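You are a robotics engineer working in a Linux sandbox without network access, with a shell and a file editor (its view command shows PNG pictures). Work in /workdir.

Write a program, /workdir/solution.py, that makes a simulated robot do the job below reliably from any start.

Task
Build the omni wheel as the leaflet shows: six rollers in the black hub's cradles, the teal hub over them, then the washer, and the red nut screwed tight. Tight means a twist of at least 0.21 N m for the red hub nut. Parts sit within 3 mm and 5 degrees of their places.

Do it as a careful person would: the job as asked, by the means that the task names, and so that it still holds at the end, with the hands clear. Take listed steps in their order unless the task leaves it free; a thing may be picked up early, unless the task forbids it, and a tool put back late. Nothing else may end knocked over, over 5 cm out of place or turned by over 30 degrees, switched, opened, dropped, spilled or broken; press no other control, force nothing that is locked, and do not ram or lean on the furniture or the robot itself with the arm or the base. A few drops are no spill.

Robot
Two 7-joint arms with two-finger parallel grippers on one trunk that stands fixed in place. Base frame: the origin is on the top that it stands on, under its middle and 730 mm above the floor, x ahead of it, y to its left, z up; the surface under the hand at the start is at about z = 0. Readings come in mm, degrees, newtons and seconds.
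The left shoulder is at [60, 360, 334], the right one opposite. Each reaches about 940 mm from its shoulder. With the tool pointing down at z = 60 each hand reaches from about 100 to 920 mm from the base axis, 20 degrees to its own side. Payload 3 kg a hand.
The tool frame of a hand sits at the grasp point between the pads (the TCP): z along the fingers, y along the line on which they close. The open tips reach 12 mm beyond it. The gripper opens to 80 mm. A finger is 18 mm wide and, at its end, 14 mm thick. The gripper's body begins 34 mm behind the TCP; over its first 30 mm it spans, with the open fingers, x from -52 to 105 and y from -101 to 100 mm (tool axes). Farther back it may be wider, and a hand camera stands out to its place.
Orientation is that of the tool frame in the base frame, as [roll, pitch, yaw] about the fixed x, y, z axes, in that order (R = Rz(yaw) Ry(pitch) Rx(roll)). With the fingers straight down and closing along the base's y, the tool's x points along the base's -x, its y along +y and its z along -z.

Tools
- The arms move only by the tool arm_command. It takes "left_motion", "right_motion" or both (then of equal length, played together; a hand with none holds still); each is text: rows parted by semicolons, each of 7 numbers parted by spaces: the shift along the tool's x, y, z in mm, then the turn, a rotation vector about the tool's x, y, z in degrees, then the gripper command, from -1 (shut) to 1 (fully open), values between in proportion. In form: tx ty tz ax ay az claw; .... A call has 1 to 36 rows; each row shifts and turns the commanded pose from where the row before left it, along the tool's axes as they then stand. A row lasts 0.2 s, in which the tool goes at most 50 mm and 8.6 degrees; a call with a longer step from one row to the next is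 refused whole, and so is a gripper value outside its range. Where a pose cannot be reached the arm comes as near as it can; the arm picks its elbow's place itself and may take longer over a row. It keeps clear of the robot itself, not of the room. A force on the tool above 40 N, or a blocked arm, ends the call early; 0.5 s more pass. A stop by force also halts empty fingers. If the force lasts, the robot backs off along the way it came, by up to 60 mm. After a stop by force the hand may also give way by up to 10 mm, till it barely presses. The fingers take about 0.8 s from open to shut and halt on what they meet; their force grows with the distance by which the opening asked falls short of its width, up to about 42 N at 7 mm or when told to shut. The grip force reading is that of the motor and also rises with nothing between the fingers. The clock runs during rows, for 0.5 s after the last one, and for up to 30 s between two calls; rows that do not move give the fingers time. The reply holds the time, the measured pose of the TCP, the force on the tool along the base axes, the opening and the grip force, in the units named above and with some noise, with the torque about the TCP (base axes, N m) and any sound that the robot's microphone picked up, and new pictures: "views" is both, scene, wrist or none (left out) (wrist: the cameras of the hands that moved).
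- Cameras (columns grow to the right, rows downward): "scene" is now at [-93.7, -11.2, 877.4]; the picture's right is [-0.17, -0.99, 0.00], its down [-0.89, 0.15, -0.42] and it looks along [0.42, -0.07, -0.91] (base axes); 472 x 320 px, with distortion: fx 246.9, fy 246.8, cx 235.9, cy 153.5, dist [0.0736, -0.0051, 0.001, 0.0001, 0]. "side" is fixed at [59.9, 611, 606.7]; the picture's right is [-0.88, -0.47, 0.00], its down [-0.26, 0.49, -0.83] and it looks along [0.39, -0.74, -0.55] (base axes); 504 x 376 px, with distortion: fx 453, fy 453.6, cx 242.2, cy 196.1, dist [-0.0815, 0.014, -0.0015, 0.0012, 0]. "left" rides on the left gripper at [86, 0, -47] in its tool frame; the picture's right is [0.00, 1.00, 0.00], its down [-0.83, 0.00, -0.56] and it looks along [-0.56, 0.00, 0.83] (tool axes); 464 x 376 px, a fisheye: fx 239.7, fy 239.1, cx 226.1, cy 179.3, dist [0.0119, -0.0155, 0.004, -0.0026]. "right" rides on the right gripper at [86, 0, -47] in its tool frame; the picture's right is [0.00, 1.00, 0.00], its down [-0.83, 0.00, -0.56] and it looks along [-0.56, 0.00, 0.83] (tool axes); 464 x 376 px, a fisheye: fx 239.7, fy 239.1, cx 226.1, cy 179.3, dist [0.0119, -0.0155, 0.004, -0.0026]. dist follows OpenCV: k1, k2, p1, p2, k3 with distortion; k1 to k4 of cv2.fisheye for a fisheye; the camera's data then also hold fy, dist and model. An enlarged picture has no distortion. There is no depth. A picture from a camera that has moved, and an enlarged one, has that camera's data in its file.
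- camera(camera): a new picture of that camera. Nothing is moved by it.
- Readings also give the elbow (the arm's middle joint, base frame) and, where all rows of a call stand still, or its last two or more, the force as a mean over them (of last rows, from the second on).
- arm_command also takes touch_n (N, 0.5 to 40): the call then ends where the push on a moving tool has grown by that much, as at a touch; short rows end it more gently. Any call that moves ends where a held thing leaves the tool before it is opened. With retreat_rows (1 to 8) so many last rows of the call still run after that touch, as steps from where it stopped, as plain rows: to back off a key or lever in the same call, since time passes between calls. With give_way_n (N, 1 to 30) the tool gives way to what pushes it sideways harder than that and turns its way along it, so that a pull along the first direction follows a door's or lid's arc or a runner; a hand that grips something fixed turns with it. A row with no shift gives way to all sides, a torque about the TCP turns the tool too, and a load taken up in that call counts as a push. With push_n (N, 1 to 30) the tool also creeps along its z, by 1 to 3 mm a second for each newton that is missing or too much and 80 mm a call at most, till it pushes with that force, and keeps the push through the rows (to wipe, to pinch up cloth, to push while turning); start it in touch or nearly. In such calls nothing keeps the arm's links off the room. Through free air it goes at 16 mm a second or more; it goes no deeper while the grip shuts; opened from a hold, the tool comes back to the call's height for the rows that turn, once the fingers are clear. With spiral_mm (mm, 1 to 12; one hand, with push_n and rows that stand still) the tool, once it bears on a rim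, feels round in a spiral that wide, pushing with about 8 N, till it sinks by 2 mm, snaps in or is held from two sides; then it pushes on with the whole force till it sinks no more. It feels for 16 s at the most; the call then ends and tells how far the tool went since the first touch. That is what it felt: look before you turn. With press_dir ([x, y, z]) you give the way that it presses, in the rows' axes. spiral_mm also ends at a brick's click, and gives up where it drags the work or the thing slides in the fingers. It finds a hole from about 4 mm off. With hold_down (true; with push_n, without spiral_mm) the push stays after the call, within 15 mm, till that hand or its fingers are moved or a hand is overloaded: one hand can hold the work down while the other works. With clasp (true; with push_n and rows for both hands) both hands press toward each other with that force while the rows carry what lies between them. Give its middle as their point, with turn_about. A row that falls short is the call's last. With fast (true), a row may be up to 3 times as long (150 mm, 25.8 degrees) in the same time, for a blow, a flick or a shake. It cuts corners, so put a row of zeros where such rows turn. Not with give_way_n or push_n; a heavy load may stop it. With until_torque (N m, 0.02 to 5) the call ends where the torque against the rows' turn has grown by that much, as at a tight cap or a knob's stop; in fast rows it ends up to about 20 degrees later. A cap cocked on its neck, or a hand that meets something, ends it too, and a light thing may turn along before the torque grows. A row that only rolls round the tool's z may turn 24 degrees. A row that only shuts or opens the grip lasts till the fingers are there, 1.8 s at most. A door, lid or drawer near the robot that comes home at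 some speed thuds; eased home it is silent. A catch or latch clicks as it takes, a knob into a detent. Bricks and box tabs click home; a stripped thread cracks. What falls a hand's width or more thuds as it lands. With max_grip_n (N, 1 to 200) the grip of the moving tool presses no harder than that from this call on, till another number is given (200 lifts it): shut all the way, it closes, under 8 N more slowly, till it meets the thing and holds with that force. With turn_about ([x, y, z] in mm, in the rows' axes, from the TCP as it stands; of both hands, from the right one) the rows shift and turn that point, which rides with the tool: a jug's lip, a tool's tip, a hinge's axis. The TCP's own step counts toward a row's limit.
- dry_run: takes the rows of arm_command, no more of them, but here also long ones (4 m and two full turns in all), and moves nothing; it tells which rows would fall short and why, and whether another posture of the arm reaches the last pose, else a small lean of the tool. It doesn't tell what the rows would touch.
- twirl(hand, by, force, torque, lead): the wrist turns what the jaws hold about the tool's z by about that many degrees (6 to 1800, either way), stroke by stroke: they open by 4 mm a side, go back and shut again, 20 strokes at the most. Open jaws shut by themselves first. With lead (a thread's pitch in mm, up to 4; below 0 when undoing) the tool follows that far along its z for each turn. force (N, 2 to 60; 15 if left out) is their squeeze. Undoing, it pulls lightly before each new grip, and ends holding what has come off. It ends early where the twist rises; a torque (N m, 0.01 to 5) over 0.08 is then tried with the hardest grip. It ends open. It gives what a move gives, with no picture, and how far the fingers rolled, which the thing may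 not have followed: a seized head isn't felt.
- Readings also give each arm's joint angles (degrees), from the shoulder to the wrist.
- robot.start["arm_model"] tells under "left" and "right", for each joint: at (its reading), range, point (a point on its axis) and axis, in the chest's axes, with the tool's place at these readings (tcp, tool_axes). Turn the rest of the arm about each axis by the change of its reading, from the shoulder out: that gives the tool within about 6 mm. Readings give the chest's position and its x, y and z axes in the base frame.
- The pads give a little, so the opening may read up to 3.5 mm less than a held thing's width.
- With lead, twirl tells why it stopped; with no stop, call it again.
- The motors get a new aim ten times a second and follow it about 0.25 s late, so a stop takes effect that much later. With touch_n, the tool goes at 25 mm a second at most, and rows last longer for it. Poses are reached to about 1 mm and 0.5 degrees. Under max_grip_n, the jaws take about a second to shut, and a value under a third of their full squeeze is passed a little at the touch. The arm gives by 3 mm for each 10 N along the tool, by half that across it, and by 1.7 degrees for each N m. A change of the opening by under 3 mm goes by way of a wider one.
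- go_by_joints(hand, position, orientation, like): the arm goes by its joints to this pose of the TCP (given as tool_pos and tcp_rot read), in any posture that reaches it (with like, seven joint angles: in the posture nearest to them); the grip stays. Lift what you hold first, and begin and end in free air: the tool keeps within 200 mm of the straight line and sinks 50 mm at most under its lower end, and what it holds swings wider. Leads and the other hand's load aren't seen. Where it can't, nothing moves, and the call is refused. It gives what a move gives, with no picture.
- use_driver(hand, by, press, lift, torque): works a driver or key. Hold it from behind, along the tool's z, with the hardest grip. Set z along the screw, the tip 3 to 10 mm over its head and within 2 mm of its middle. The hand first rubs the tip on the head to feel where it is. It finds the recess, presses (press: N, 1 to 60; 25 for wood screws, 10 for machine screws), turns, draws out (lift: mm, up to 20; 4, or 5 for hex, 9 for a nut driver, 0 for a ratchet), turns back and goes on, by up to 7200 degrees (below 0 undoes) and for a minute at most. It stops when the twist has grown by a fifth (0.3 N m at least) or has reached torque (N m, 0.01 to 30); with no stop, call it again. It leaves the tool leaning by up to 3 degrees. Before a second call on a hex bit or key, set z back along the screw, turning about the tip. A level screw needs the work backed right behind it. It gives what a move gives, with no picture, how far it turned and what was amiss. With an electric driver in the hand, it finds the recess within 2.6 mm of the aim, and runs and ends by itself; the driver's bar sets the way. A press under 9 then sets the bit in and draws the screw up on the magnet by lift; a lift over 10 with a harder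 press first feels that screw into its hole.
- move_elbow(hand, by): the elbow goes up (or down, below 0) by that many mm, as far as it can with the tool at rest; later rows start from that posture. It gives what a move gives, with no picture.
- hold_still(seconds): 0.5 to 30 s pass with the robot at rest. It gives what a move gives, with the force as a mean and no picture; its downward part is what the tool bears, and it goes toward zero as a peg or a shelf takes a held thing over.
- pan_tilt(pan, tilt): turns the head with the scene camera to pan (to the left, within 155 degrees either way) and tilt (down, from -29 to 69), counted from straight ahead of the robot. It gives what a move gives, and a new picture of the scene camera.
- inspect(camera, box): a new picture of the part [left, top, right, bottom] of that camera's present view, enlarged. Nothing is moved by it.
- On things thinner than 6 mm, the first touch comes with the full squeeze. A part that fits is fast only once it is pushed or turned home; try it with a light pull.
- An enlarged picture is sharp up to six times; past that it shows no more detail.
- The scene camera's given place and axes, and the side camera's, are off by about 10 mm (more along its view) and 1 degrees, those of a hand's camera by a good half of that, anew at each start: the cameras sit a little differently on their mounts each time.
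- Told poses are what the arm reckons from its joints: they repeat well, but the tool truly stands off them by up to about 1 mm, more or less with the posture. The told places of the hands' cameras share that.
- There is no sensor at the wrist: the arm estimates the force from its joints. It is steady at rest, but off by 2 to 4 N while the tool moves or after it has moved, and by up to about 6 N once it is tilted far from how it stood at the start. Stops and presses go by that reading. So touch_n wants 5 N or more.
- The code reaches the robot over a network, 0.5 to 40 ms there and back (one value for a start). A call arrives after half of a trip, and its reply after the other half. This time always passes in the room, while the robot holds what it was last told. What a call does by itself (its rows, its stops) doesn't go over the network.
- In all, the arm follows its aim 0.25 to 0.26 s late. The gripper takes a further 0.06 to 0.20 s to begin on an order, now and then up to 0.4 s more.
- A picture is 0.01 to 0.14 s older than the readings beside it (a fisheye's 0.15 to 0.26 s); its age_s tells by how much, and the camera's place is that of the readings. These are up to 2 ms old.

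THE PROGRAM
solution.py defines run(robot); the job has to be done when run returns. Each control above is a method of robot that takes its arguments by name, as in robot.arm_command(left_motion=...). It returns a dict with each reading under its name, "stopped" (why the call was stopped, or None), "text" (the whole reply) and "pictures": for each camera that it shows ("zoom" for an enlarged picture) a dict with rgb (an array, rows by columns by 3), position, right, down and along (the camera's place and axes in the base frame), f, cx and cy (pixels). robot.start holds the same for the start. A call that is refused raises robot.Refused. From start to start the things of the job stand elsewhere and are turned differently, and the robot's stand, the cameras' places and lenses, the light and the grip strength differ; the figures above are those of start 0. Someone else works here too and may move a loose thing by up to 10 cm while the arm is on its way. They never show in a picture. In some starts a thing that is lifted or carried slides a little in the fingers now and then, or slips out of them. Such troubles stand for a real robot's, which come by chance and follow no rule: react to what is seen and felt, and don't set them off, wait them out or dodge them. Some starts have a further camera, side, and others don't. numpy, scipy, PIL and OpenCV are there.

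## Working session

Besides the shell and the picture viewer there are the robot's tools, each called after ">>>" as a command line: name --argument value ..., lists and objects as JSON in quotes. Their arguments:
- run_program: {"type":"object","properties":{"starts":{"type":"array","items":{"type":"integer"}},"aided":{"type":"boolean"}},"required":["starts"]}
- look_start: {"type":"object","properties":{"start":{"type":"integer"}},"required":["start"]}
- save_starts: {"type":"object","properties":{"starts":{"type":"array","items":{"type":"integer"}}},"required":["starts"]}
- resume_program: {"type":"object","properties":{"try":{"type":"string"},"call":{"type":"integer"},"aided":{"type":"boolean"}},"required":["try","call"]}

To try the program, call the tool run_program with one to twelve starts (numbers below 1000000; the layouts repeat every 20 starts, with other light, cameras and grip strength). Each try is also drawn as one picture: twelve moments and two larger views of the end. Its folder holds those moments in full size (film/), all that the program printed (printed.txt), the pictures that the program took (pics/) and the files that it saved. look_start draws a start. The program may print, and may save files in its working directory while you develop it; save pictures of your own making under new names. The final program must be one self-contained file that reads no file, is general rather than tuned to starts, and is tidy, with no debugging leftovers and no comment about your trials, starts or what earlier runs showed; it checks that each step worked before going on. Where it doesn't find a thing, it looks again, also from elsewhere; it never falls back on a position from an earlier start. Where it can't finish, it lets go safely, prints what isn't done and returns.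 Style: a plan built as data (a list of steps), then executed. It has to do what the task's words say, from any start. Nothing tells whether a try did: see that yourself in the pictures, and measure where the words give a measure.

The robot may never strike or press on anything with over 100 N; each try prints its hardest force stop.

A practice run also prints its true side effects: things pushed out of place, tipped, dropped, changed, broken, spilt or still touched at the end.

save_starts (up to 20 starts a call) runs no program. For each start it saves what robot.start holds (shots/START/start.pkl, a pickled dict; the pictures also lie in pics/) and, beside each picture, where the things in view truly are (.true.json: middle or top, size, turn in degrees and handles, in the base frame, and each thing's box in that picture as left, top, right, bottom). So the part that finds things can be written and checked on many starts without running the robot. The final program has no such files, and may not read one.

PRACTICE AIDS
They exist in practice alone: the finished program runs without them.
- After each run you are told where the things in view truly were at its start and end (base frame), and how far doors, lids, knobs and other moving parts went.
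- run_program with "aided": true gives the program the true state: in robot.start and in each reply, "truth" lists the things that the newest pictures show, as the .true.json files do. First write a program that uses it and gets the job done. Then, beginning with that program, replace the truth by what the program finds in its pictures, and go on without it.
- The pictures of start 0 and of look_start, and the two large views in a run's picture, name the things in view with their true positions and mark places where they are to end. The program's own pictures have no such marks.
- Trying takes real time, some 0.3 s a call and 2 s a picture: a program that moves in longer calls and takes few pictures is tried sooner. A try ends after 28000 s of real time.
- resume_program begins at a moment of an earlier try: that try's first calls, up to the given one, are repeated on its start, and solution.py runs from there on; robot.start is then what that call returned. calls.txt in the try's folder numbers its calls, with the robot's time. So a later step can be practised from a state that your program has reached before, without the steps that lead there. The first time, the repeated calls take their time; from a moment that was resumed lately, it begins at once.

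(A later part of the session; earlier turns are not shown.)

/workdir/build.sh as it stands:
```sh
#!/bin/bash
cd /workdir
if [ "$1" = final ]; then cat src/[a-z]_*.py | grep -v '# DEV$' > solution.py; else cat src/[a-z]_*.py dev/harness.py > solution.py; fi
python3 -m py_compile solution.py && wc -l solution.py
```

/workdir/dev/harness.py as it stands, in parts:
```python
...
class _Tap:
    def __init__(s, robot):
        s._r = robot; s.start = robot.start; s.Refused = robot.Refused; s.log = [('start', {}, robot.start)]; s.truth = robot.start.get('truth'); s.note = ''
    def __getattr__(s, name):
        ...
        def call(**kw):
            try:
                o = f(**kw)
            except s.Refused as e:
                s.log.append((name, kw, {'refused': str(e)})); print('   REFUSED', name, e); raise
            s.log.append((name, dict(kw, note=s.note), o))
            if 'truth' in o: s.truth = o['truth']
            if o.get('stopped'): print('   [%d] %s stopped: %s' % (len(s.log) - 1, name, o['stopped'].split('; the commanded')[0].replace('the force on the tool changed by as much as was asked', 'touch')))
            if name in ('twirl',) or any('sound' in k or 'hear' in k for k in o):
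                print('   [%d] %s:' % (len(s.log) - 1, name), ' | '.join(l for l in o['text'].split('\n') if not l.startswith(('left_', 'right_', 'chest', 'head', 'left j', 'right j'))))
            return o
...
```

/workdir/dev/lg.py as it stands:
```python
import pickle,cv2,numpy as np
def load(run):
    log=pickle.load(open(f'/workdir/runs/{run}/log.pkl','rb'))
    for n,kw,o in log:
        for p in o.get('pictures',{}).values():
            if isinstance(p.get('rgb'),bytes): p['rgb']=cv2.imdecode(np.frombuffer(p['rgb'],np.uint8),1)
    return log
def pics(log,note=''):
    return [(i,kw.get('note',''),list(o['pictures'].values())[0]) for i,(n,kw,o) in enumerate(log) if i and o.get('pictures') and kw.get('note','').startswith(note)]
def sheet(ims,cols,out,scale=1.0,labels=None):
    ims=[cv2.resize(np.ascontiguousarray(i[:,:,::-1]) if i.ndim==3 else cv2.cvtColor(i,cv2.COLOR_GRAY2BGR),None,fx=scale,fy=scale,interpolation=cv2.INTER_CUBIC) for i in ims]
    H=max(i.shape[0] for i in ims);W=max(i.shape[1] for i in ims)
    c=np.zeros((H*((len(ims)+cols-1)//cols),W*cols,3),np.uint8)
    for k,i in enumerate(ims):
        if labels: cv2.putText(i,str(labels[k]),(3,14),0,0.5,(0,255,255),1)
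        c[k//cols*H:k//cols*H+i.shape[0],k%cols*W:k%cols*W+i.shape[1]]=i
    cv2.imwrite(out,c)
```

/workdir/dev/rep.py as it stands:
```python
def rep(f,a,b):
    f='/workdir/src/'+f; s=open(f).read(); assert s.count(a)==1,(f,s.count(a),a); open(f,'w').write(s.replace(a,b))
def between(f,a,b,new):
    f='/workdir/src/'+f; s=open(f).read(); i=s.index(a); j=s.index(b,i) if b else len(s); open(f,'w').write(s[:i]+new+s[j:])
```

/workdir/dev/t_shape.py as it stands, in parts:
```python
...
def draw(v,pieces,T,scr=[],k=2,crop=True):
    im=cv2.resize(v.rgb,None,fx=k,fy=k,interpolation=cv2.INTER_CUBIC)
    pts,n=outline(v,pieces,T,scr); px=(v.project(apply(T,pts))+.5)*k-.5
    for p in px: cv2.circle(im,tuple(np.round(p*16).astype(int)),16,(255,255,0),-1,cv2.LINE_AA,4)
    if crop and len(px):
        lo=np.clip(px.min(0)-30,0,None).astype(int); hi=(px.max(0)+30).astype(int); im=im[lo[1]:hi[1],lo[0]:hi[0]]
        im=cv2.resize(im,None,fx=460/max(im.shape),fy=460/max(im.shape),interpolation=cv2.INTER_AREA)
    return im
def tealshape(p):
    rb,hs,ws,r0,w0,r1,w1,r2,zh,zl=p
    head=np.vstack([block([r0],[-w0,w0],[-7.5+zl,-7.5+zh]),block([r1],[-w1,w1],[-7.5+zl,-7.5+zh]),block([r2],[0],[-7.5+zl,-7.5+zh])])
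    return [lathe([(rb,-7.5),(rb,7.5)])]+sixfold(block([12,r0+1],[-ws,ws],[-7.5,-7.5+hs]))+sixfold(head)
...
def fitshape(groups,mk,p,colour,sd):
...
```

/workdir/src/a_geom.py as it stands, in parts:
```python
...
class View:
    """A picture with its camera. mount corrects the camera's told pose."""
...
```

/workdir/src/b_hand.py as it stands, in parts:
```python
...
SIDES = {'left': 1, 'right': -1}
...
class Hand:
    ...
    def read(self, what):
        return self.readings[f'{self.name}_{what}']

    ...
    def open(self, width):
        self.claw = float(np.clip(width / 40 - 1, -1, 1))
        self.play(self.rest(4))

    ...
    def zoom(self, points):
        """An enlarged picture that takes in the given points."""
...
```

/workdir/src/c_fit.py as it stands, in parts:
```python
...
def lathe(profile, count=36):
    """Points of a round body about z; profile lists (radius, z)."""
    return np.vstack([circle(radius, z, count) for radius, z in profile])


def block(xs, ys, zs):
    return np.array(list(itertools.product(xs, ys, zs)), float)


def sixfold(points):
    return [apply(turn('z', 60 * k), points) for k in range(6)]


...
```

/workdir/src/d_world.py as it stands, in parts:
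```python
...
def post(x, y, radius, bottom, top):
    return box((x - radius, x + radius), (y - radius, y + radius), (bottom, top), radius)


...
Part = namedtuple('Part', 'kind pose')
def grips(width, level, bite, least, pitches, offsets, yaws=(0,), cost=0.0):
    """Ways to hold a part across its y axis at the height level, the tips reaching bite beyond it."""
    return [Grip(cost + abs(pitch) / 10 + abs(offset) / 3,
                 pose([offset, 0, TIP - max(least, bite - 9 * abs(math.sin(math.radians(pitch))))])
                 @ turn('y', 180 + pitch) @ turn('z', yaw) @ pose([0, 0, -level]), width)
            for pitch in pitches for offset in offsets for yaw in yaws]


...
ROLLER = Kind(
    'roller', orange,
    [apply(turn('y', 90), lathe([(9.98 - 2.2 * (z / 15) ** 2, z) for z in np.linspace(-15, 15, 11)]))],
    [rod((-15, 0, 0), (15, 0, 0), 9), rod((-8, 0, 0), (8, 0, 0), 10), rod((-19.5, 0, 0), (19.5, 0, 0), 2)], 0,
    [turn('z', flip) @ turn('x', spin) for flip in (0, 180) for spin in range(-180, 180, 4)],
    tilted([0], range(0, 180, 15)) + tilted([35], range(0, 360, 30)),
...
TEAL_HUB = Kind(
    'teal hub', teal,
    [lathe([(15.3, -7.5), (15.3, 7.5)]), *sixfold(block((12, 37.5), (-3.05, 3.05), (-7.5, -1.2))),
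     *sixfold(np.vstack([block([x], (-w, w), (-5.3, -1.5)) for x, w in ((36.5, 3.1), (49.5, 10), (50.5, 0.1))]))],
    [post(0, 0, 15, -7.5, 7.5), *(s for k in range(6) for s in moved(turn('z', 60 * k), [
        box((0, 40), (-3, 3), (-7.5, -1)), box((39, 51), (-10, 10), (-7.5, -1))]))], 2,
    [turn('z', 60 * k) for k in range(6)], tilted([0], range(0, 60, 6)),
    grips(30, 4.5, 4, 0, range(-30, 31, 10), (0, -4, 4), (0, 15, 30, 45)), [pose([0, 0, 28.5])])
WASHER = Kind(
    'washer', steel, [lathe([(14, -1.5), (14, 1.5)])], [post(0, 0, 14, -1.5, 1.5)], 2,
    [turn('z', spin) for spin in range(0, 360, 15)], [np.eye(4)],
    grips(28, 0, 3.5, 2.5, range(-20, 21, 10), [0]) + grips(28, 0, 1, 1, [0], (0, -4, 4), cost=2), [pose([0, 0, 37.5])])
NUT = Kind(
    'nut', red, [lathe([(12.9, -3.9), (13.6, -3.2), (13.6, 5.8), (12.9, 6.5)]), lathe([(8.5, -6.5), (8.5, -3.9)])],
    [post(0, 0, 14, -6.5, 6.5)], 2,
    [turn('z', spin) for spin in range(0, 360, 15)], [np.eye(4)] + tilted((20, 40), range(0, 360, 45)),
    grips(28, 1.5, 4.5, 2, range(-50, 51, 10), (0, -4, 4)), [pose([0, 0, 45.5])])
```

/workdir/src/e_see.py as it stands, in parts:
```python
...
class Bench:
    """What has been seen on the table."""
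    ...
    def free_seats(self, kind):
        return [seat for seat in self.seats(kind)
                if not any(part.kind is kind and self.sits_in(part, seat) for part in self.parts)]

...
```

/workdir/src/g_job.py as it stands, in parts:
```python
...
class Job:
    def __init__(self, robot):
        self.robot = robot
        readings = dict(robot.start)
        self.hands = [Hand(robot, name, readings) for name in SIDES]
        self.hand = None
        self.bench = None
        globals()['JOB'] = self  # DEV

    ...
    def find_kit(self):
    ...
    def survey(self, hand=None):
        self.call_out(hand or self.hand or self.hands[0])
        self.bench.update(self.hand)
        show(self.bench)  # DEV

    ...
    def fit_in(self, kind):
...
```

View /tmp/a.png

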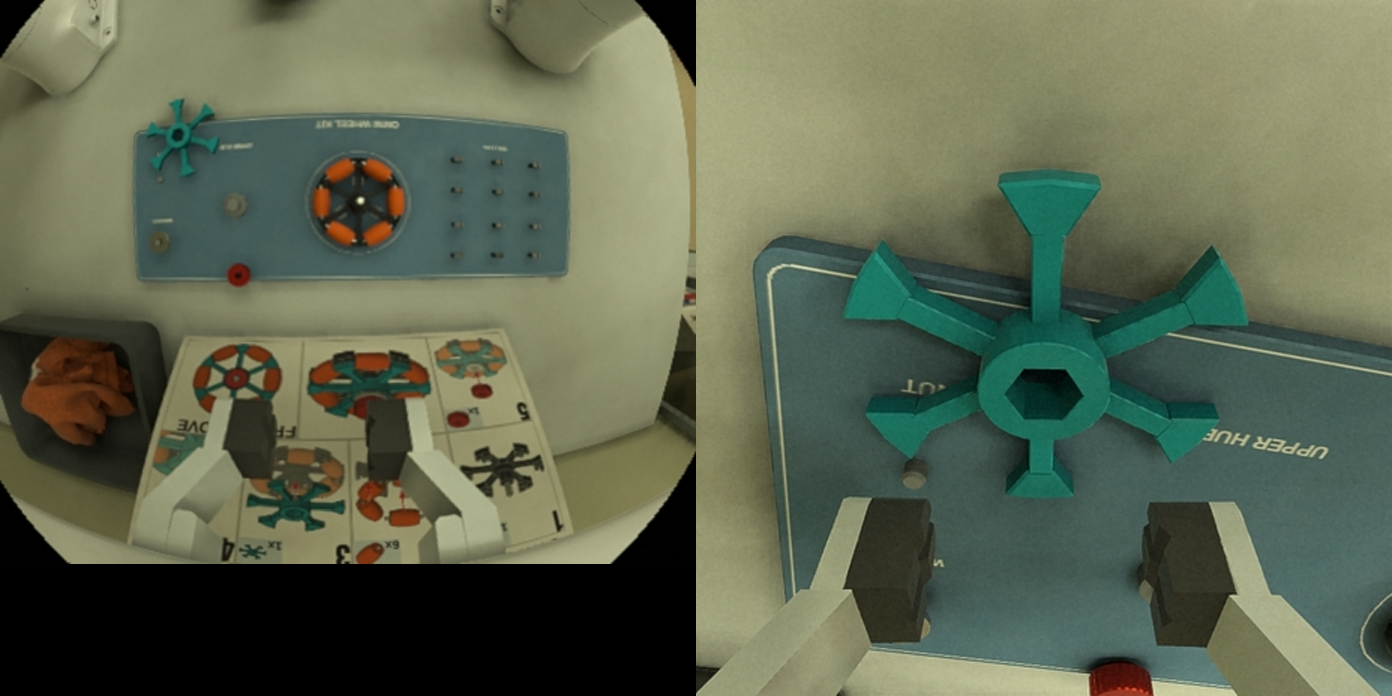

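View /workdir/runs/014_start19/film.png

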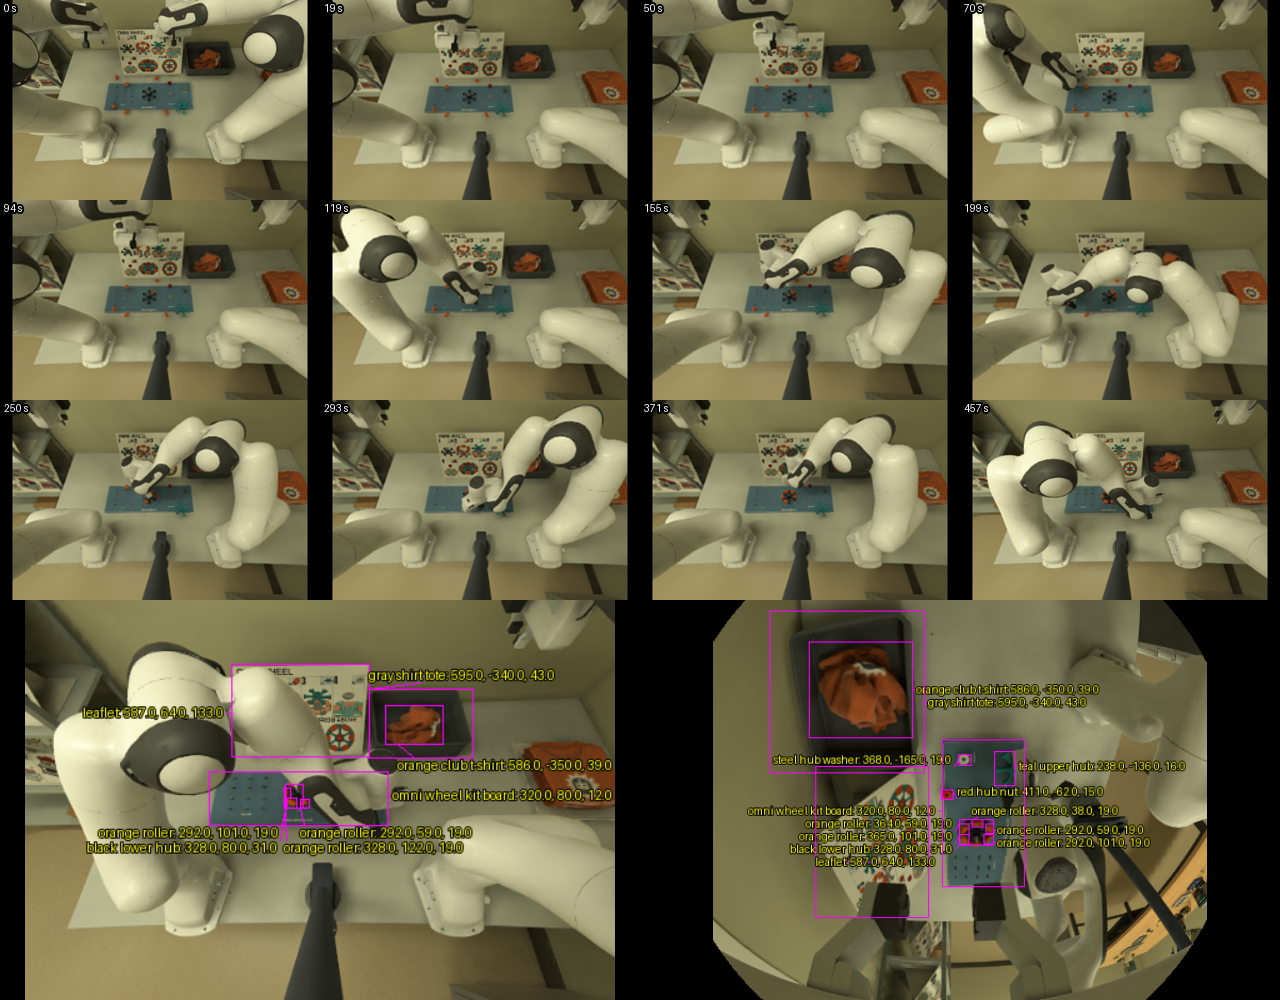

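```bash
cd /workdir && cat dev/t_shape.py; cat dev/t_dims.py | head -40; python3 - <<'EOF'
import sys; sys.path.insert(0,'dev')
from lg import *
log=load('014_start19')
print(log[312][2]['text'])
print(log[311][1], log[312][1])
for t in log[312][2].get('truth',[]): print(t)
EOF
```

```text
import sys,time; sys.path.insert(0,'dev')
from lg import *
exec(open('src/a_geom.py').read()); exec(open('src/c_fit.py').read())
np.set_printoptions(suppress=True,precision=2,linewidth=150)
MO=pickle.load(open('dev/mounts.pkl','rb'))
def draw(v,pieces,T,scr=[],k=2,crop=True):
    im=cv2.resize(v.rgb,None,fx=k,fy=k,interpolation=cv2.INTER_CUBIC)
    pts,n=outline(v,pieces,T,scr); px=(v.project(apply(T,pts))+.5)*k-.5
    for p in px: cv2.circle(im,tuple(np.round(p*16).astype(int)),16,(255,255,0),-1,cv2.LINE_AA,4)
    if crop and len(px):
        lo=np.clip(px.min(0)-30,0,None).astype(int); hi=(px.max(0)+30).astype(int); im=im[lo[1]:hi[1],lo[0]:hi[0]]
        im=cv2.resize(im,None,fx=460/max(im.shape),fy=460/max(im.shape),interpolation=cv2.INTER_AREA)
    return im
def tealshape(p):
    rb,hs,ws,r0,w0,r1,w1,r2,zh,zl=p
    head=np.vstack([block([r0],[-w0,w0],[-7.5+zl,-7.5+zh]),block([r1],[-w1,w1],[-7.5+zl,-7.5+zh]),block([r2],[0],[-7.5+zl,-7.5+zh])])
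    return [lathe([(rb,-7.5),(rb,7.5)])]+sixfold(block([12,r0+1],[-ws,ws],[-7.5,-7.5+hs]))+sixfold(head)
def rollershape(p):
    r,re,h=p
    z=np.linspace(-h,h,11); return [lathe(zip(r-(r-re)*(z/h)**2,z))]
def nutshape(p):
    r,c,rc,zc=p
    return [lathe([(r-c,zc),(r,zc+c),(r,6.5-c),(r-c,6.5)]),lathe([(rc,-6.5),(rc,zc)])]
def fitshape(groups,mk,p,colour,sd):
    p=np.array(p,float); p0=p.copy()
    Ts=[g[1] for g in groups]
    for it in range(4):
        for i,g in enumerate(groups):
            Ts[i],sh=fit_outline(g[0],mk(p),colour,Ts[i],g[2],(4,3,2,1) if it==0 else (1,.6))
            if it==3: print('   ',Ts[i][:3,3],Ts[i][:3,2],round(sh,2))
        # shape: numeric
        obs=[]
        for i,g in enumerate(groups):
            for v in g[0]:
                sc=v.focal[0]/norm(Ts[i][:3,3]-v.eye)
                for j,piece in enumerate(mk(p)):
                    others=[apply(Ts[i],q) for k,q in enumerate(mk(p)) if k!=j]
                    pts,n=outline(v,[piece],Ts[i],others)
                    if not len(pts): continue
                    px=v.project(apply(Ts[i],pts)); o,c=edges_near(v,colour,px,n,1.0*sc)
                    obs.append((i,v,j,n[c],(px+n*o[:,None])[c],sc))
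        def res(x):
            P=mk(x[:len(p)]); X=x[len(p):].reshape(-1,6); out=[(x[:len(p)]-p0)/sd,X.ravel()/20]
            TT=[T@nudge(y) for T,y in zip(Ts,X)]
            for i,v,j,n,seen,sc in obs:
                out.append(((v.project(apply(TT[i],P[j]))@n.T).max(0)-(seen*n).sum(1))/sc/0.15)
            out+=[g[2](T) for g,T in zip(groups,TT)]
            return np.concatenate(out)
        r=least_squares(res,np.r_[p,np.zeros(6*len(Ts))],loss='soft_l1',max_nfev=10)
        Ts=[T@nudge(y) for T,y in zip(Ts,r.x[len(p):].reshape(-1,6))]; p=r.x[:len(p)]
        print(p,np.median(abs(r.fun))*.15)
    return p,Ts
if __name__=='__main__':
    logs={r:load(r) for r in ('007_start7','007_start17')}
    def views(run,arm,at,rad):
        V=[View(p,MO[run,arm]) for i,n,p in pics(logs[run]) if n in('detail '+arm,'ring '+arm)]
        return [v for v in V if v.shows(v.project(np.array(at,float)),rad)]
    flat=lambda z:(lambda T:np.r_[(T[2,3]-z)/0.1,T[:2,2]/0.002])
    ims=[]
    G=[(views('007_start7','left',[251,-105,15],0),pose([251,-105,15.5])@turn('z',160+30),flat(15.5)),(views('007_start17','left',[269,-76,15],0),pose([269,-76,15.5])@turn('z',-175+30),flat(15.5))]
    print([len(g[0]) for g in G])
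    p,Ts=fitshape(G,tealshape,[14,6,3,36,4,49.5,10.5,51,6,0],teal,2)
    for g,T in zip(G,Ts): ims+=[draw(v,tealshape(p),T) for v in g[0]]
    G=[(views('007_start7','left',[416,-182,15],10),pose([416,-182,14.5]),flat(14.5)),(views('007_start17','left',[446,80,7],10),pose([446,80,6.5]),flat(6.5))]
    G=[g for g in G if g[0]]
    p,Ts=fitshape(G,nutshape,[14,.5,8.5,-3.5],red,1)
    for g,T in zip(G,Ts): ims+=[draw(v,nutshape(p),T) for v in g[0]]
    rest=lambda z:(lambda T:np.r_[(T[2,3]-z)/0.2])
    G=[(views(r,'right',c,30),pose(c)@turn('z',y)@turn('y',90),rest(c[2])) for r,c,y in [('007_start7',[222,227,17.5],62),('007_start7',[268,176,17.5],-18),('007_start7',[247,104,17.5],-72),('007_start17',[229,228,17.5],-5),('007_start17',[288,173,17.5],103)]]
    G=[g for g in G if g[0]]
    p,Ts=fitshape(G,rollershape,[9.5,7.3,14.5],orange,1)
    for g,T in zip(G,Ts): ims+=[draw(v,rollershape(p),T) for v in g[0]][:2]
    sheet(ims[:20],5,'pics/m1.png',0.8)
import sys,time,re; sys.path.insert(0,'dev'); sys.path.insert(0,'.')
from lg import *
import solution as S
from solution import *
log=load('011_start19')
M={'left':nudge([-1.48,-2.48,.86,.23,-.15,-.62]),'right':nudge([5.21,-1.75,3.58,-.07,.17,.78])}
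def state(i):
    d={}
    for n,kw,o in log[:i+1]: d.update(o)
    return d
def fingers(d,arm):
    T=pose(d[arm+'_tool_pos'],Rotation.from_euler('xyz',d[arm+'_tcp_rot'],degrees=True).as_matrix())
    return T,[apply(T,np.vstack([block((-9,9),(0,14.5),(12,-6)),block((-10,10),(0,26),(-22,-34))])*[1,s,1]+[0,s*d[arm+'_opening']/2,0]) for s in (1,-1)]
rows=[]
for l in open('runs/011_start19/printed.txt'):
    m=re.match(r'\s+\[(\d+)\] (close|held|seated) roller \[(.*?)\] yaw (\S+) tilt (\S+) .*err \[(.*?)\]',l)
    if m:
        i=int(m[1]); p=np.array(m[3].split(),float); arm=log[i][1]['camera']
        rows.append((i,m[2],arm,View(log[i][2]['pictures']['zoom'],M[arm]),pose(p)@turn('z',float(m[4]))@turn('y',-float(m[5])),p-np.array(m[6].split(),float),*fingers(state(i),arm)))
def shape(p): 
    r,re_,h=p; return [apply(turn('y',90),lathe([(r-(r-re_)*(z/h)**2,z) for z in np.linspace(-h,h,11)]))]
for p in [(9.65,7.45,14.7),(9.86,7.67,14.92),(10,7.7,15),(10,7.8,15.2)]:
    print(p); E=[]
    for i,tag,arm,v,T,tr,tool,F in rows:
        T2,sh=fit_outline([v],shape(p),orange,T,near_to(T,5,10),(2,1,.6,.4),lambda v,at:F+[apply(at,q) for q in ROLLER.pins])
        d=unit(tr-v.eye); e=T2[:3,3]-tr; E.append((tag,e@d,sh))
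    for t in ('close','held','seated'): print('  ',t,np.array([e for g,e,s in E if g==t]),np.mean([e for g,e,s in E if g==t]).round(2),np.mean([s for g,e,s in E if g==t]).round(2))
# free shape with range tied to the truth
from t_shape import fitshape,draw
G=[([v],T,(lambda tr:lambda T:(T[:3,3]-tr)/0.05)(tr)) for i,tag,arm,v,T,tr,tool,F in rows if tag=='close']
G=[([v],T,(lambda tr,v:lambda T:np.r_[(norm(T[:3,3]-v.eye)-norm(tr-v.eye))/0.02])(tr,v)) for i,tag,arm,v,T,tr,tool,F in rows if tag=='close']
p,Ts=fitshape(G,shape,[9.9,7.7,15],orange,1)
sheet([draw(g[0][0],shape(p),T,k=3) for g,T in zip(G,Ts)],3,'pics/m1.png',1.3)
clock: 457.4
left_tool_pos: [238.6, -136.3, 68.2]
left_tcp_rot: [180.0, -0.1, -169.0]
left_ft_force: [0.5, 0.4, 0.0]
left_mean force: [-0.2, 0.58, 0.09]
left_wrist_torque: [0.0, 0.04, -0.01]
left_opening: 0.0
left_grasp_force: 0.0
left_joint angles: [57.8, 24.5, 11.3, 131.1, -10.6, 25.2, 88.6]
left_elbow: [155.0, 178.0, 588.1]
right_tool_pos: [399.8, -359.7, 520.0]
right_tcp_rot: [180.0, -0.1, -90.0]
right_ft_force: [0.2, 0.2, 1.0]
right_mean force: [0.12, 0.23, 0.95]
right_wrist_torque: [0.18, -0.04, 0.04]
right_opening: 25.3
right_grasp_force: 0.1
right_joint angles: [0.6, -38.0, -0.3, 126.4, -0.3, 91.7, -89.7]
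right_elbow: [-69.9, -361.9, 634.0]
left joints allow a turn about the tool's z of: [330.0, -70.0]
chest position: [-0.2, 0.0, 333.8]
chest axes: [[1.0, 0.0, 0.0], [0.0, 1.0, 0.0], [0.0, 0.0, 1.0]]
head pan, tilt: [0.1, 64.0]
stopped in row 6 (left hand): the held thing left the tool; the commanded pose is now the measured one
{'left_motion': '0.000 0.000 0.000 0.000 0.000 0.000 -1.000; 0.000 0.000 0.000 0.000 0.000 0.000 -1.000; 0.000 0.000 0.000 0.000 0.000 0.000 -1.000; 0.000 0.000 0.000 0.000 0.000 0.000 -1.000; 0.000 0.000 0.000 0.000 0.000 0.000 -1.000', 'max_grip_n': 18.0, 'note': 'close teal hub'} {'left_motion': '0.000 0.000 -10.000 0.000 0.000 0.000 -1.000; 0.000 0.000 -10.000 0.000 0.000 0.000 -1.000; 0.000 0.000 -10.000 0.000 0.000 0.000 -1.000; 0.000 0.000 -10.000 0.000 0.000 0.000 -1.000; 0.000 0.000 0.000 0.000 0.000 0.000 -1.000; 0.000 0.000 0.000 0.000 0.000 0.000 -1.000', 'note': 'close teal hub'}
{'name': 'orange roller', 'centre': [292.0, 59.0, 19.0], 'size': [39.0, 19.0, 19.0], 'yaw': 120.0, 'tilt': 0, 'foot_top_z': [9.0, 29.0]}
{'name': 'orange roller', 'centre': [365.0, 101.0, 19.0], 'size': [39.0, 19.0, 19.0], 'yaw': -60.0, 'tilt': 60, 'foot_top_z': [6.0, 32.0]}
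{'name': 'orange roller', 'centre': [292.0, 101.0, 19.0], 'size': [39.0, 19.0, 19.0], 'yaw': -120.0, 'tilt': 6, 'foot_top_z': [8.0, 29.0]}
{'name': 'orange roller', 'centre': [328.0, 38.0, 19.0], 'size': [39.0, 19.0, 19.0], 'yaw': 0.0, 'tilt': 0, 'foot_top_z': [9.0, 29.0]}
{'name': 'orange roller', 'centre': [364.0, 59.0, 19.0], 'size': [39.0, 19.0, 19.0], 'yaw': -120.0, 'tilt': 0, 'foot_top_z': [9.0, 29.0]}
{'name': 'orange roller', 'centre': [328.0, 122.0, 19.0], 'size': [39.0, 19.0, 19.0], 'yaw': -180.0, 'tilt': 0, 'foot_top_z': [9.0, 29.0]}
{'name': 'teal upper hub', 'centre': [238.0, -136.0, 16.0], 'size': [96.0, 102.0, 15.0], 'yaw': 159.0, 'tilt': 0, 'foot_top_z': [8.0, 23.0]}
{'name': 'steel hub washer', 'centre': [368.0, -165.0, 19.0], 'size': [28.0, 28.0, 3.0], 'yaw': -90.0, 'tilt': 0, 'foot_top_z': [17.0, 20.0]}
{'name': 'red hub nut', 'centre': [411.0, -62.0, 15.0], 'size': [28.0, 28.0, 13.0], 'yaw': -116.0, 'tilt': 0, 'foot_top_z': [8.0, 21.0]}
{'name': 'black lower hub', 'centre': [328.0, 80.0, 31.0], 'size': [96.0, 102.0, 45.0], 'yaw': -90.0, 'tilt': 0, 'foot_top_z': [8.0, 53.0]}
{'name': 'omni wheel kit board', 'centre': [320.0, 80.0, 12.0], 'size': [580.0, 200.0, 24.0], 'yaw': -90.0, 'tilt': 0, 'foot_top_z': [0.0, 24.0]}
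{'name': 'leaflet', 'centre': [587.0, 64.0, 133.0], 'size': [420.0, 193.0, 265.0], 'yaw': -89.0, 'tilt': 0, 'foot_top_z': [0.0, 265.0]}
{'name': 'orange club t-shirt', 'centre': [586.0, -350.0, 39.0], 'corners': [[484.0, -286.0, 11.0], [548.0, -435.0, 14.0], [695.0, -417.0, 8.0], [614.0, -250.0, 10.0]], 'top_z': 131.0, 'own_corners': [[667.0, -354.0, 6.0], [591.0, -372.0, 5.0], [570.0, -251.0, 5.0], [647.0, -423.0, 7.0]], 'lies_open': 0.17, 'neck': [494.0, -297.0, 6.0]}
{'name': 'gray shirt tote', 'centre': [595.0, -340.0, 43.0], 'size': [310.0, 240.0, 85.0], 'yaw': 90.0, 'tilt': 0, 'foot_top_z': [0.0, 85.0]}
```

```bash
cd /workdir && cat src/[a-z]_*.py > /tmp/lib.py && cat /tmp/lib.py > solution.py && cat >> solution.py <<'EOF'

def run(robot):
    import os
    print(sorted(robot.start.keys()))
    print(os.getcwd(), os.path.exists('/workdir/runs/014_start19/log.pkl'))
    def show(r): print(r['clock'], r['left_tool_pos'], r['left_opening'], r['left_grasp_force'], r['left_ft_force'], r['stopped'], [ (t['centre'],t['yaw'],t['tilt']) for t in r.get('truth',[]) if 'teal' in t['name']])
    robot.inspect(camera='left', box=[140, 150, 320, 330])
    for k in range(10):
        r = robot.arm_command(left_motion='0 0 -4 0 0 0 -1; 0 0 0 0 0 0 -1', views='wrist'); show(r)
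    robot.inspect(camera='left', box=[140, 150, 320, 330])
    show(robot.hold_still(seconds=5))
    robot.inspect(camera='left', box=[140, 150, 320, 330])
EOF
```

```text
(no output)
```

>>> resume_program --try "014_start19" --call 311 --aided true

```text
start 19: the program ran to its end; ended at 471 s after 14 calls; force stops 0; side effects: none; picture: runs/015_start19/film.png
truly, at the start (base frame, mm): orange roller middle [459.0, 30.0, 10.0], turned 108.0 degrees; orange roller middle [203.0, 221.0, 10.0], turned -51.0 degrees; orange roller middle [240.0, 305.0, 18.0], turned -139.0 degrees; orange roller middle [200.0, -34.0, 10.0], turned 25.0 degrees; orange roller middle [469.0, 320.0, 10.0], turned -156.0 degrees; orange roller middle [403.0, 239.0, 18.0], turned -157.0 degrees; teal upper hub middle [238.0, -136.0, 16.0], turned 161.0 degrees; steel hub washer middle [368.0, -165.0, 19.0], turned -90.0 degrees; red hub nut middle [411.0, -62.0, 15.0], turned -116.0 degrees; leaflet middle [587.0, 64.0, 133.0], turned -89.0 degrees; orange club t-shirt middle [586.0, -350.0, 39.0], its own corners (two of the hem, then the upper outer ends) [[667.0, -354.0, 6.0], [591.0, -372.0, 5.0], [570.0, -251.0, 5.0], [647.0, -423.0, 7.0]], the middle of its top edge [494.0, -297.0, 6.0], 17% lying open; gray shirt tote middle [595.0, -340.0, 43.0], turned 90.0 degrees; black lower hub middle [328.0, 80.0, 31.0], turned -90.0 degrees; omni wheel kit board middle [320.0, 80.0, 12.0], turned -90.0 degrees
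truly, at the end (base frame, mm): orange roller middle [292.0, 59.0, 19.0], turned 120.0 degrees; orange roller middle [365.0, 101.0, 19.0], turned -60.0 degrees; orange roller middle [292.0, 101.0, 19.0], turned -120.0 degrees; orange roller middle [328.0, 38.0, 19.0], turned 0.0 degrees; orange roller middle [364.0, 59.0, 19.0], turned -120.0 degrees; orange roller middle [328.0, 122.0, 19.0], turned -180.0 degrees; teal upper hub middle [238.0, -136.0, 16.0], turned 160.0 degrees; steel hub washer middle [368.0, -165.0, 19.0], turned -90.0 degrees; red hub nut middle [411.0, -62.0, 15.0], turned -116.0 degrees; black lower hub middle [328.0, 80.0, 31.0], turned -90.0 degrees; omni wheel kit board middle [320.0, 80.0, 12.0], turned -90.0 degrees; leaflet middle [587.0, 64.0, 133.0], turned -89.0 degrees; orange club t-shirt middle [586.0, -350.0, 39.0], its own corners (two of the hem, then the upper outer ends) [[667.0, -354.0, 6.0], [591.0, -372.0, 5.0], [570.0, -251.0, 5.0], [647.0, -423.0, 7.0]], the middle of its top edge [494.0, -297.0, 6.0], 17% lying open; gray shirt tote middle [595.0, -340.0, 43.0], turned 90.0 degrees
['arm_model', 'chest axes', 'chest position', 'clock', 'head pan, tilt', "left joints allow a turn about the tool's z of", 'left_elbow', 'left_ft_force', 'left_grasp_force', 'left_joint angles', 'left_mean force', 'left_opening', 'left_tcp_rot', 'left_tool_pos', 'left_wrist_torque', 'pictures', 'right_elbow', 'right_ft_force', 'right_grasp_force', 'right_joint angles', 'right_mean force', 'right_opening', 'right_tcp_rot', 'right_tool_pos', 'right_wrist_torque', 'stopped', 'text', 'truth']
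/workdir/runs/015_start19 True
456.3 [239.1, -136.4, 31.7] 31.2 16.6 [-2.0, 1.5, -0.4] None [([238.0, -136.0, 20.0], 161.0, 0)]
457.2 [238.9, -136.3, 36.0] 31.2 16.2 [1.0, 0.7, -0.4] None [([238.0, -136.0, 24.0], 161.0, 0)]
458.1 [238.7, -136.3, 40.1] 23.4 0.0 [-1.3, 1.0, 0.4] None [([238.0, -136.0, 16.0], 160.0, 0)]
459.2 [238.9, -136.5, 44.1] 0.0 16.6 [-1.0, 0.1, -1.2] stopped in row 2 (left hand): the held thing left the tool; the commanded pose is now the measured one [([238.0, -136.0, 16.0], 160.0, 0)]
460.2 [238.6, -136.2, 48.3] 0.0 16.3 [-1.1, 0.5, -0.6] None [([238.0, -136.0, 16.0], 160.0, 0)]
461.1 [238.6, -136.4, 51.8] 0.0 17.1 [-0.3, -0.2, -0.8] None [([238.0, -136.0, 16.0], 160.0, 0)]
462.1 [238.5, -136.3, 56.7] 0.0 16.3 [-1.5, -0.1, -1.2] None [([238.0, -136.0, 16.0], 160.0, 0)]
463.0 [238.6, -136.5, 59.4] 0.0 16.1 [-0.4, 1.0, -1.6] None [([238.0, -136.0, 16.0], 160.0, 0)]
463.9 [238.4, -136.6, 64.2] 0.0 16.7 [0.3, 0.5, -0.8] None [([238.0, -136.0, 16.0], 160.0, 0)]
464.9 [238.6, -136.2, 67.7] 0.0 16.4 [0.6, 0.2, -1.5] None [([238.0, -136.0, 16.0], 160.0, 0)]
470.5 [238.5, -136.3, 67.6] 0.0 17.3 [0.8, -0.1, -0.7] None [([238.0, -136.0, 16.0], 160.0, 0)]
```

```bash
cd /workdir && ls runs/015_start19/pics | grep png && python3 - <<'EOF'
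import sys,glob; sys.path.insert(0,'dev')
from lg import *
fs=sorted(glob.glob('runs/015_start19/pics/*zoom.png'))
sheet([cv2.imread(f)[:,:,::-1] for f in fs[-3:-1]],2,'/tmp/a.png',1.5)
EOF
```

```text
353_zoom.png
354_left.png
355_left.png
356_left.png
357_left.png
358_left.png
360_left.png
361_left.png
362_left.png
363_left.png
364_left.png
365_zoom.png
367_zoom.png
```

View /tmp/a.png

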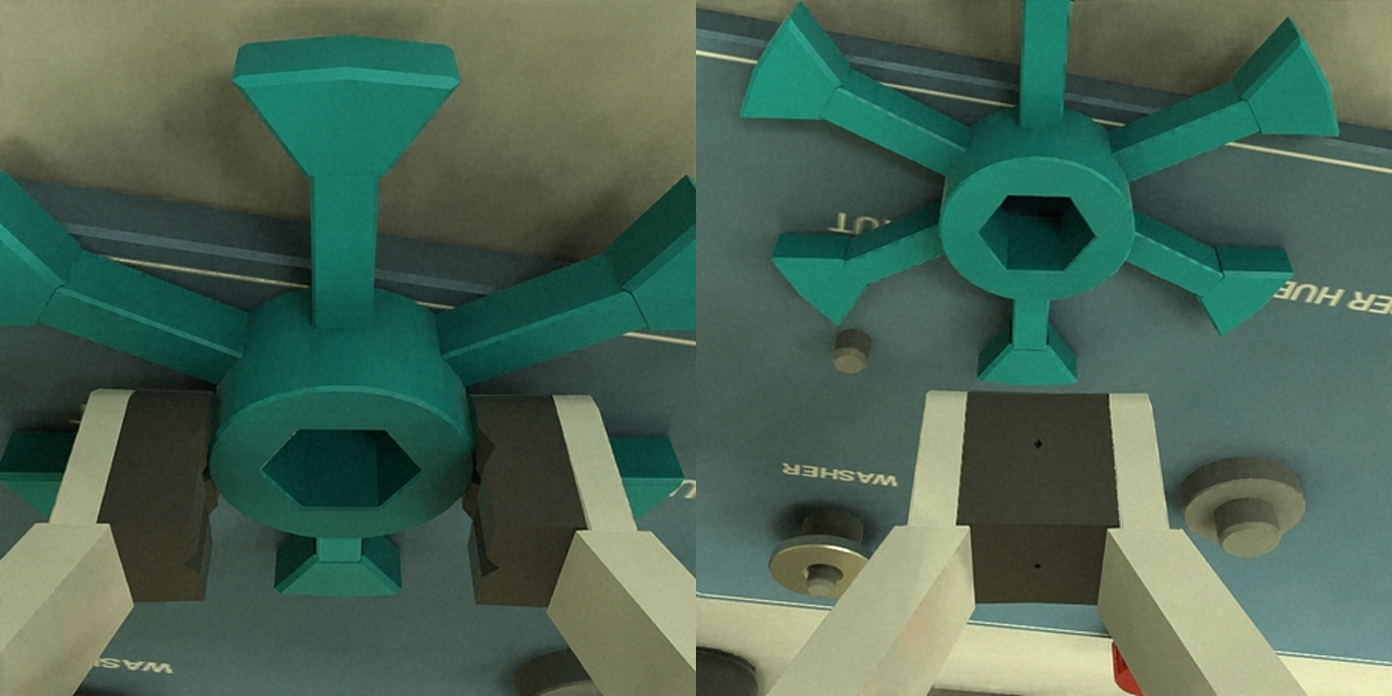

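```bash
cd /workdir && cat > /tmp/e.py <<'EOF'
import sys; sys.path.insert(0,'/workdir/dev')
from rep import *
between('g_job.py','def run(robot):',None,'''def run(robot):
    job = Job(robot)
    if job.bench is None:  # DEV
        job.find_kit()
    for kind in [ROLLER, TEAL_HUB, WASHER, NUT]:
        for _ in range(9):
            if job.bench.free_seats(kind):
                try:
                    job.fit_in(kind)
                except Setback as e:
                    print('SETBACK', e)
                    if job.hand.claw < -0.9 and job.hand.opening > 5: return
    job.survey()
''')
rep('g_job.py',"        globals()['JOB'] = self  # DEV","        attach(self)  # DEV")
s=open('/workdir/dev/harness.py').read()
s=s.replace("s.log.append((name, dict(kw, note=s.note), o))","s.log.append((name, dict(kw, note=s.note, state=_state()), o))")
s=s.replace("""        s._r = robot; s.start = robot.start;""","""        for n in SIDES:
            if n not in robot.start['pictures']: robot.start['pictures'][n] = robot.camera(camera=n)['pictures'][n]
        s._r = robot; s.start = robot.start;""")
s+='''
JOB = None
_KINDS = {k.name: k for k in (ROLLER, TEAL_HUB, WASHER, NUT)}
def _state():
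    j = JOB
    if j is None or j.bench is None: return None
    b = j.bench
    return dict(hand=j.hand and j.hand.name, hands=[(h.mount, h.calibrated, h.claw) for h in j.hands], hub=b.hub.copy(), leaflet=b.leaflet, bulky=b.bulky, parts=[(p.kind.name, p.pose) for p in b.parts])
def attach(job):
    globals()['JOB'] = job
    clock = job.robot.start.get('clock', 0)
    if clock > 1:
        import json, os
        name = open('/workdir/dev/resume.txt').read().split()[0]
        if name == 'none': return
        log = pickle.load(open(f'/workdir/runs/{name}/log.pkl', 'rb'))
        k = min((i for i, e in enumerate(log) if 'clock' in e[2]), key=lambda i: abs(log[i][2]['clock'] - clock))
        st = log[min(k + 1, len(log) - 1)][1]['state']; print('restored', name, k, clock, log[k][2]['clock'])
        job.bench = b = Bench(st['hub']); b.leaflet = st['leaflet']; b.bulky = st['bulky']; b.parts = [Part(_KINDS[n], T) for n, T in st['parts']]
        for h, (m, c, claw) in zip(job.hands, log[k][1]['state']['hands']):
            h.mount, h.calibrated, h.claw = m, c, claw
            if h.name == st['hand']: job.hand = h
'''
open('/workdir/dev/harness.py','w').write(s)
EOF
python3 /tmp/e.py && echo none > dev/resume.txt && ./build.sh && python3 - <<'EOF'
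import sys; sys.path.insert(0,'dev')
from lg import *
from t_shape import *
import pickle
F=pickle.load(open('runs/014_start19/fits.pkl','rb')); log=load('014_start19')
f=[f for f in F if f['kind']=='teal hub'][0]
import json,glob
V=[View(log[f['i']][2]['pictures']['zoom'],f['mount'])]
for n in ('365','353'):
    j=json.load(open(f'runs/015_start19/pics/{n}_zoom.json')); 
    print(j.keys())
    j['rgb']=cv2.imread(f'runs/015_start19/pics/{n}_zoom.png')[:,:,::-1].copy(); V.append(View(j,f['mount']))
flat=lambda z:(lambda T:np.r_[(T[2,3]-z)/0.05,T[:2,2]/0.002])
G=[([v],f['T'],flat(15.5)) for v in V[:2]]
p,Ts=fitshape(G,tealshape,[15.5,6,3,36.5,3.2,49.5,10,50.5,6,1],teal,2)
sheet([draw(g[0][0],tealshape(p),T,k=3) for g,T in zip(G,Ts)],2,'/tmp/a.png',1.6)
EOF
```

```text
1518 solution.py
dict_keys(['position', 'right', 'down', 'along', 'f', 'cx', 'cy', 'age_s'])
dict_keys(['position', 'right', 'down', 'along', 'f', 'cx', 'cy', 'age_s'])
[15.63  6.65  3.24 36.9   3.45 49.56 10.09 50.59  6.48 -0.18] 0.0991275108098001
[15.6   6.67  3.26 36.9   3.41 49.56 10.13 50.59  6.48 -0.19] 0.09427264528759541
[15.59  6.68  3.26 36.9   3.41 49.56 10.14 50.59  6.48 -0.19] 0.0888800438994063
    [ 238.43 -136.33   15.5 ] [0. 0. 1.] 0.94
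    [ 238.33 -136.3    15.46] [0. 0. 1.] 0.95
[15.59  6.68  3.25 36.9   3.4  49.56 10.15 50.59  6.47 -0.19] 0.08777775567479368
```

View /tmp/a.png

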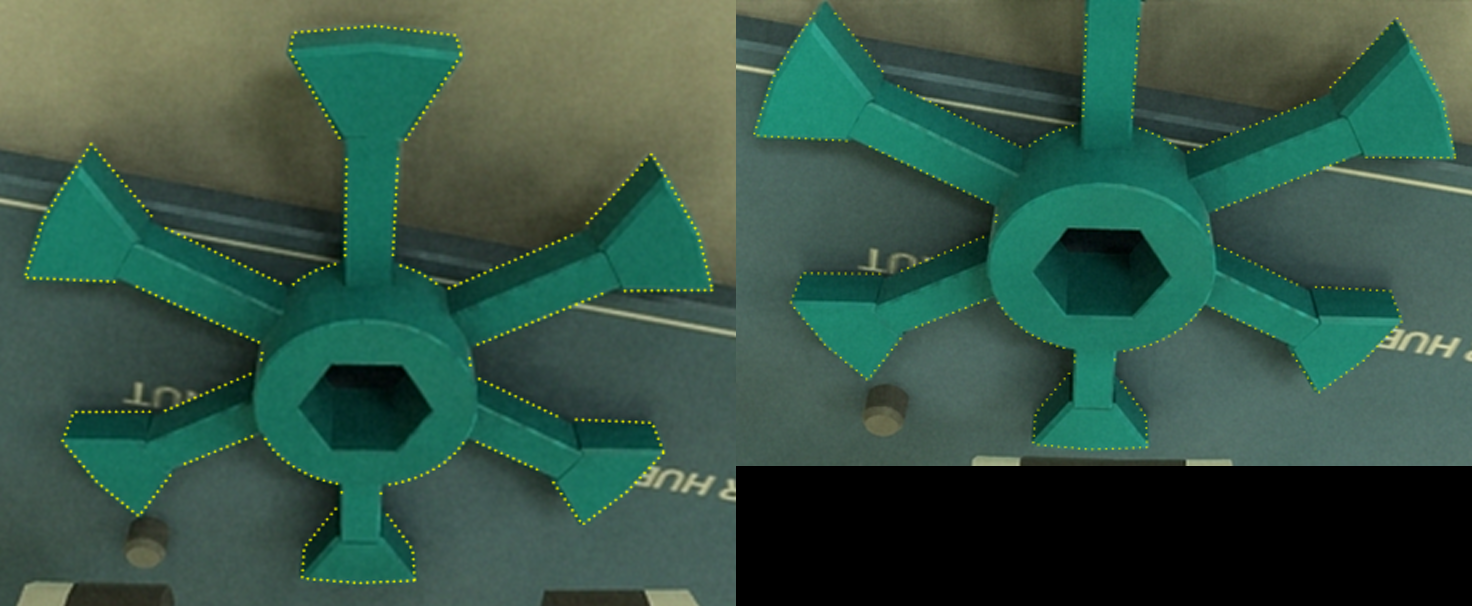

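```bash
cd /workdir && cat > /tmp/e.py <<'EOF'
import sys; sys.path.insert(0,'/workdir/dev')
from rep import *
between('d_world.py',"    [lathe([(15.3, -7.5)","    [post(0, 0, 15, -7.5","""    [lathe([(15.65, -7.5), (15.65, 7.5)]), *sixfold(block((12, 38), (-3.3, 3.3), (-7.5, -0.8))),
     *sixfold(np.vstack([block([x], (-w, w), (-7.5, -1)) for x, w in ((36.9, 3.4), (49.6, 10.15), (50.65, 0.1))]))],
""")
rep('d_world.py',"[post(0, 0, 15, -7.5, 7.5)","[post(0, 0, 16, -7.5, 7.5)")
rep('d_world.py',"grips(30, 4.5, 4,","grips(32, 4.5, 4,")
EOF
python3 /tmp/e.py && ./build.sh
```

```text
1518 solution.py
```

>>> resume_program --try "014_start19" --call 312 --aided true

```text
start 19: the program ran to its end; ended at 574 s after 85 calls; force stops 0; side effects: omni washer is still touched; picture: runs/016_start19/film.png
truly, at the start (base frame, mm): orange roller middle [459.0, 30.0, 10.0], turned 108.0 degrees; orange roller middle [203.0, 221.0, 10.0], turned -51.0 degrees; orange roller middle [240.0, 305.0, 18.0], turned -139.0 degrees; orange roller middle [200.0, -34.0, 10.0], turned 25.0 degrees; orange roller middle [469.0, 320.0, 10.0], turned -156.0 degrees; orange roller middle [403.0, 239.0, 18.0], turned -157.0 degrees; teal upper hub middle [238.0, -136.0, 16.0], turned 161.0 degrees; steel hub washer middle [368.0, -165.0, 19.0], turned -90.0 degrees; red hub nut middle [411.0, -62.0, 15.0], turned -116.0 degrees; leaflet middle [587.0, 64.0, 133.0], turned -89.0 degrees; orange club t-shirt middle [586.0, -350.0, 39.0], its own corners (two of the hem, then the upper outer ends) [[667.0, -354.0, 6.0], [591.0, -372.0, 5.0], [570.0, -251.0, 5.0], [647.0, -423.0, 7.0]], the middle of its top edge [494.0, -297.0, 6.0], 17% lying open;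 gray shirt tote middle [595.0, -340.0, 43.0], turned 90.0 degrees; black lower hub middle [328.0, 80.0, 31.0], turned -90.0 degrees; omni wheel kit board middle [320.0, 80.0, 12.0], turned -90.0 degrees
truly, at the end (base frame, mm): orange roller middle [292.0, 59.0, 19.0], turned 120.0 degrees; orange roller middle [365.0, 101.0, 19.0], turned -60.0 degrees; orange roller middle [293.0, 101.0, 19.0], turned -120.0 degrees; orange roller middle [329.0, 38.0, 19.0], turned 0.0 degrees; orange roller middle [364.0, 59.0, 19.0], turned -120.0 degrees; orange roller middle [328.0, 122.0, 19.0], turned -180.0 degrees; teal upper hub middle [329.0, 80.0, 30.0], turned 150.0 degrees; steel hub washer middle [372.0, -163.0, 59.0], turned -90.0 degrees; red hub nut middle [411.0, -62.0, 15.0], turned -116.0 degrees; black lower hub middle [328.0, 80.0, 31.0], turned -90.0 degrees; omni wheel kit board middle [320.0, 80.0, 12.0], turned -90.0 degrees; orange club t-shirt middle [586.0, -350.0, 39.0], its own corners (two of the hem, then the upper outer ends) [[667.0, -354.0, 6.0], [591.0, -372.0, 5.0], [570.0, -251.0, 5.0], [647.0, -423.0, 7.0]], the middle of its top edge [494.0, -297.0, 6.0], 17% lying open; gray shirt tote middle [595.0, -340.0, 43.0], turned 90.0 degrees; leaflet middle [587.0, 64.0, 133.0], turned -89.0 degrees
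left mount [-1.33 -2.79  0.89] [ 0.11 -0.18 -0.7 ] hub [328.55  79.61   8.  ] 0.384182083764622 yaw -0.03679433355535377
leaflet [590.17  64.42   0.  ] 1.1449483659675164 bulky [(array([ 583. , -343. ,   47.5]), array([130. , 190. ,  47.5]))]
   seen teal hub [ 238.3 -136.1   15.6] yaw 11.5 tilt 0.3 | err [ 0.3 -1.1 -0.4] true yaw 161.0 tilt 0 z [8.0, 23.0]
   seen nut [411.2 -62.   16. ] yaw 122.9 tilt 10.5 | err [0.2 0.  1. ] true yaw -116.0 tilt 0 z [8.0, 21.0]
[36] survey t=504 cpu=10: 8 parts, 6 seated
SETBACK no way
[39] survey t=511 cpu=10: 8 parts, 6 seated
plan left teal hub [ 238.25 -136.06   15.58] cost 0.0 lean [0.31] grip 0.0 42
   [43] close teal hub [ 238.1 -135.6   15.5] yaw 11.3 tilt 0.2 share 0.95 | err [ 0.1 -0.6 -0.5] true yaw 161.0 tilt 0 z [8.0, 23.0]
   gripped 31.2 16.5 posture [ 58.9  30.5   9.6 129.7 -13.6  20.7  90.9]
   [52] held teal hub [ 238.3 -135.5   55.2] yaw 11.7 tilt 0.3 share 0.96 | err [ 0.3 -0.5  0.2] true yaw 162.0 tilt 0 z [48.0, 63.0] in hand [-0.54  0.06 11.91] axis [  0.1   0.2 -57.3]
   ring [ 0.16  0.13 -0.06]
   [56] held teal hub [327.7  80.4  65.3] yaw -3.3 tilt 0.3 share 0.98 | err [0.7 0.4 0.3] true yaw 147.0 tilt 0 z [57.0, 73.0] in hand [-0.4   0.19 14.23] axis [ -0.1   0.2 -57.3]
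   [62] arm_command stopped: stopped in row 20 (left hand): touch
   lowered [0.2  0.12 1.23] [-0.1, -0.2, 2.6] lean [0.21] [ 36.4  15.2   7.  156.2 -12.4   8.9  58.5]
   [65] seated teal hub [328.7  79.6  30. ] yaw -0.0 tilt 0.2 share 0.81 | err [ 0.7 -0.4 -0. ] true yaw 150.0 tilt 0 z [22.0, 37.0]
   misfit (np.float64(1.466940063138359), 0.20639506961695558) [-0.04 -0.12 29.96] 0.12869008896274237
[70] survey t=555 cpu=12: 8 parts, 7 seated
plan left washer [ 368.56 -165.28   18.5 ] cost 0.0 lean [0.] grip 0.0 38
   [74] close washer [ 370.3 -164.6   17.4] yaw -4.0 tilt 5.2 share 0.88 | err [ 2.3  0.4 -1.6] true yaw -90.0 tilt 0 z [17.0, 20.0]
   gripped 26.8 16.4 posture [ 48.   39.8  10.5 110.9  -3.2  31.3  70.1]
   [83] held washer [ 371.8 -164.7   56.6] yaw -4.9 tilt 18.5 share 0.35 | err [-0.2 -1.7 -2.4] true yaw -90.0 tilt 1 z [57.0, 60.0] in hand [ 2.5 -1.4 10.1] axis [-12.5  -5.7 -55.6]
SETBACK the washer is not seen in the fingers
```

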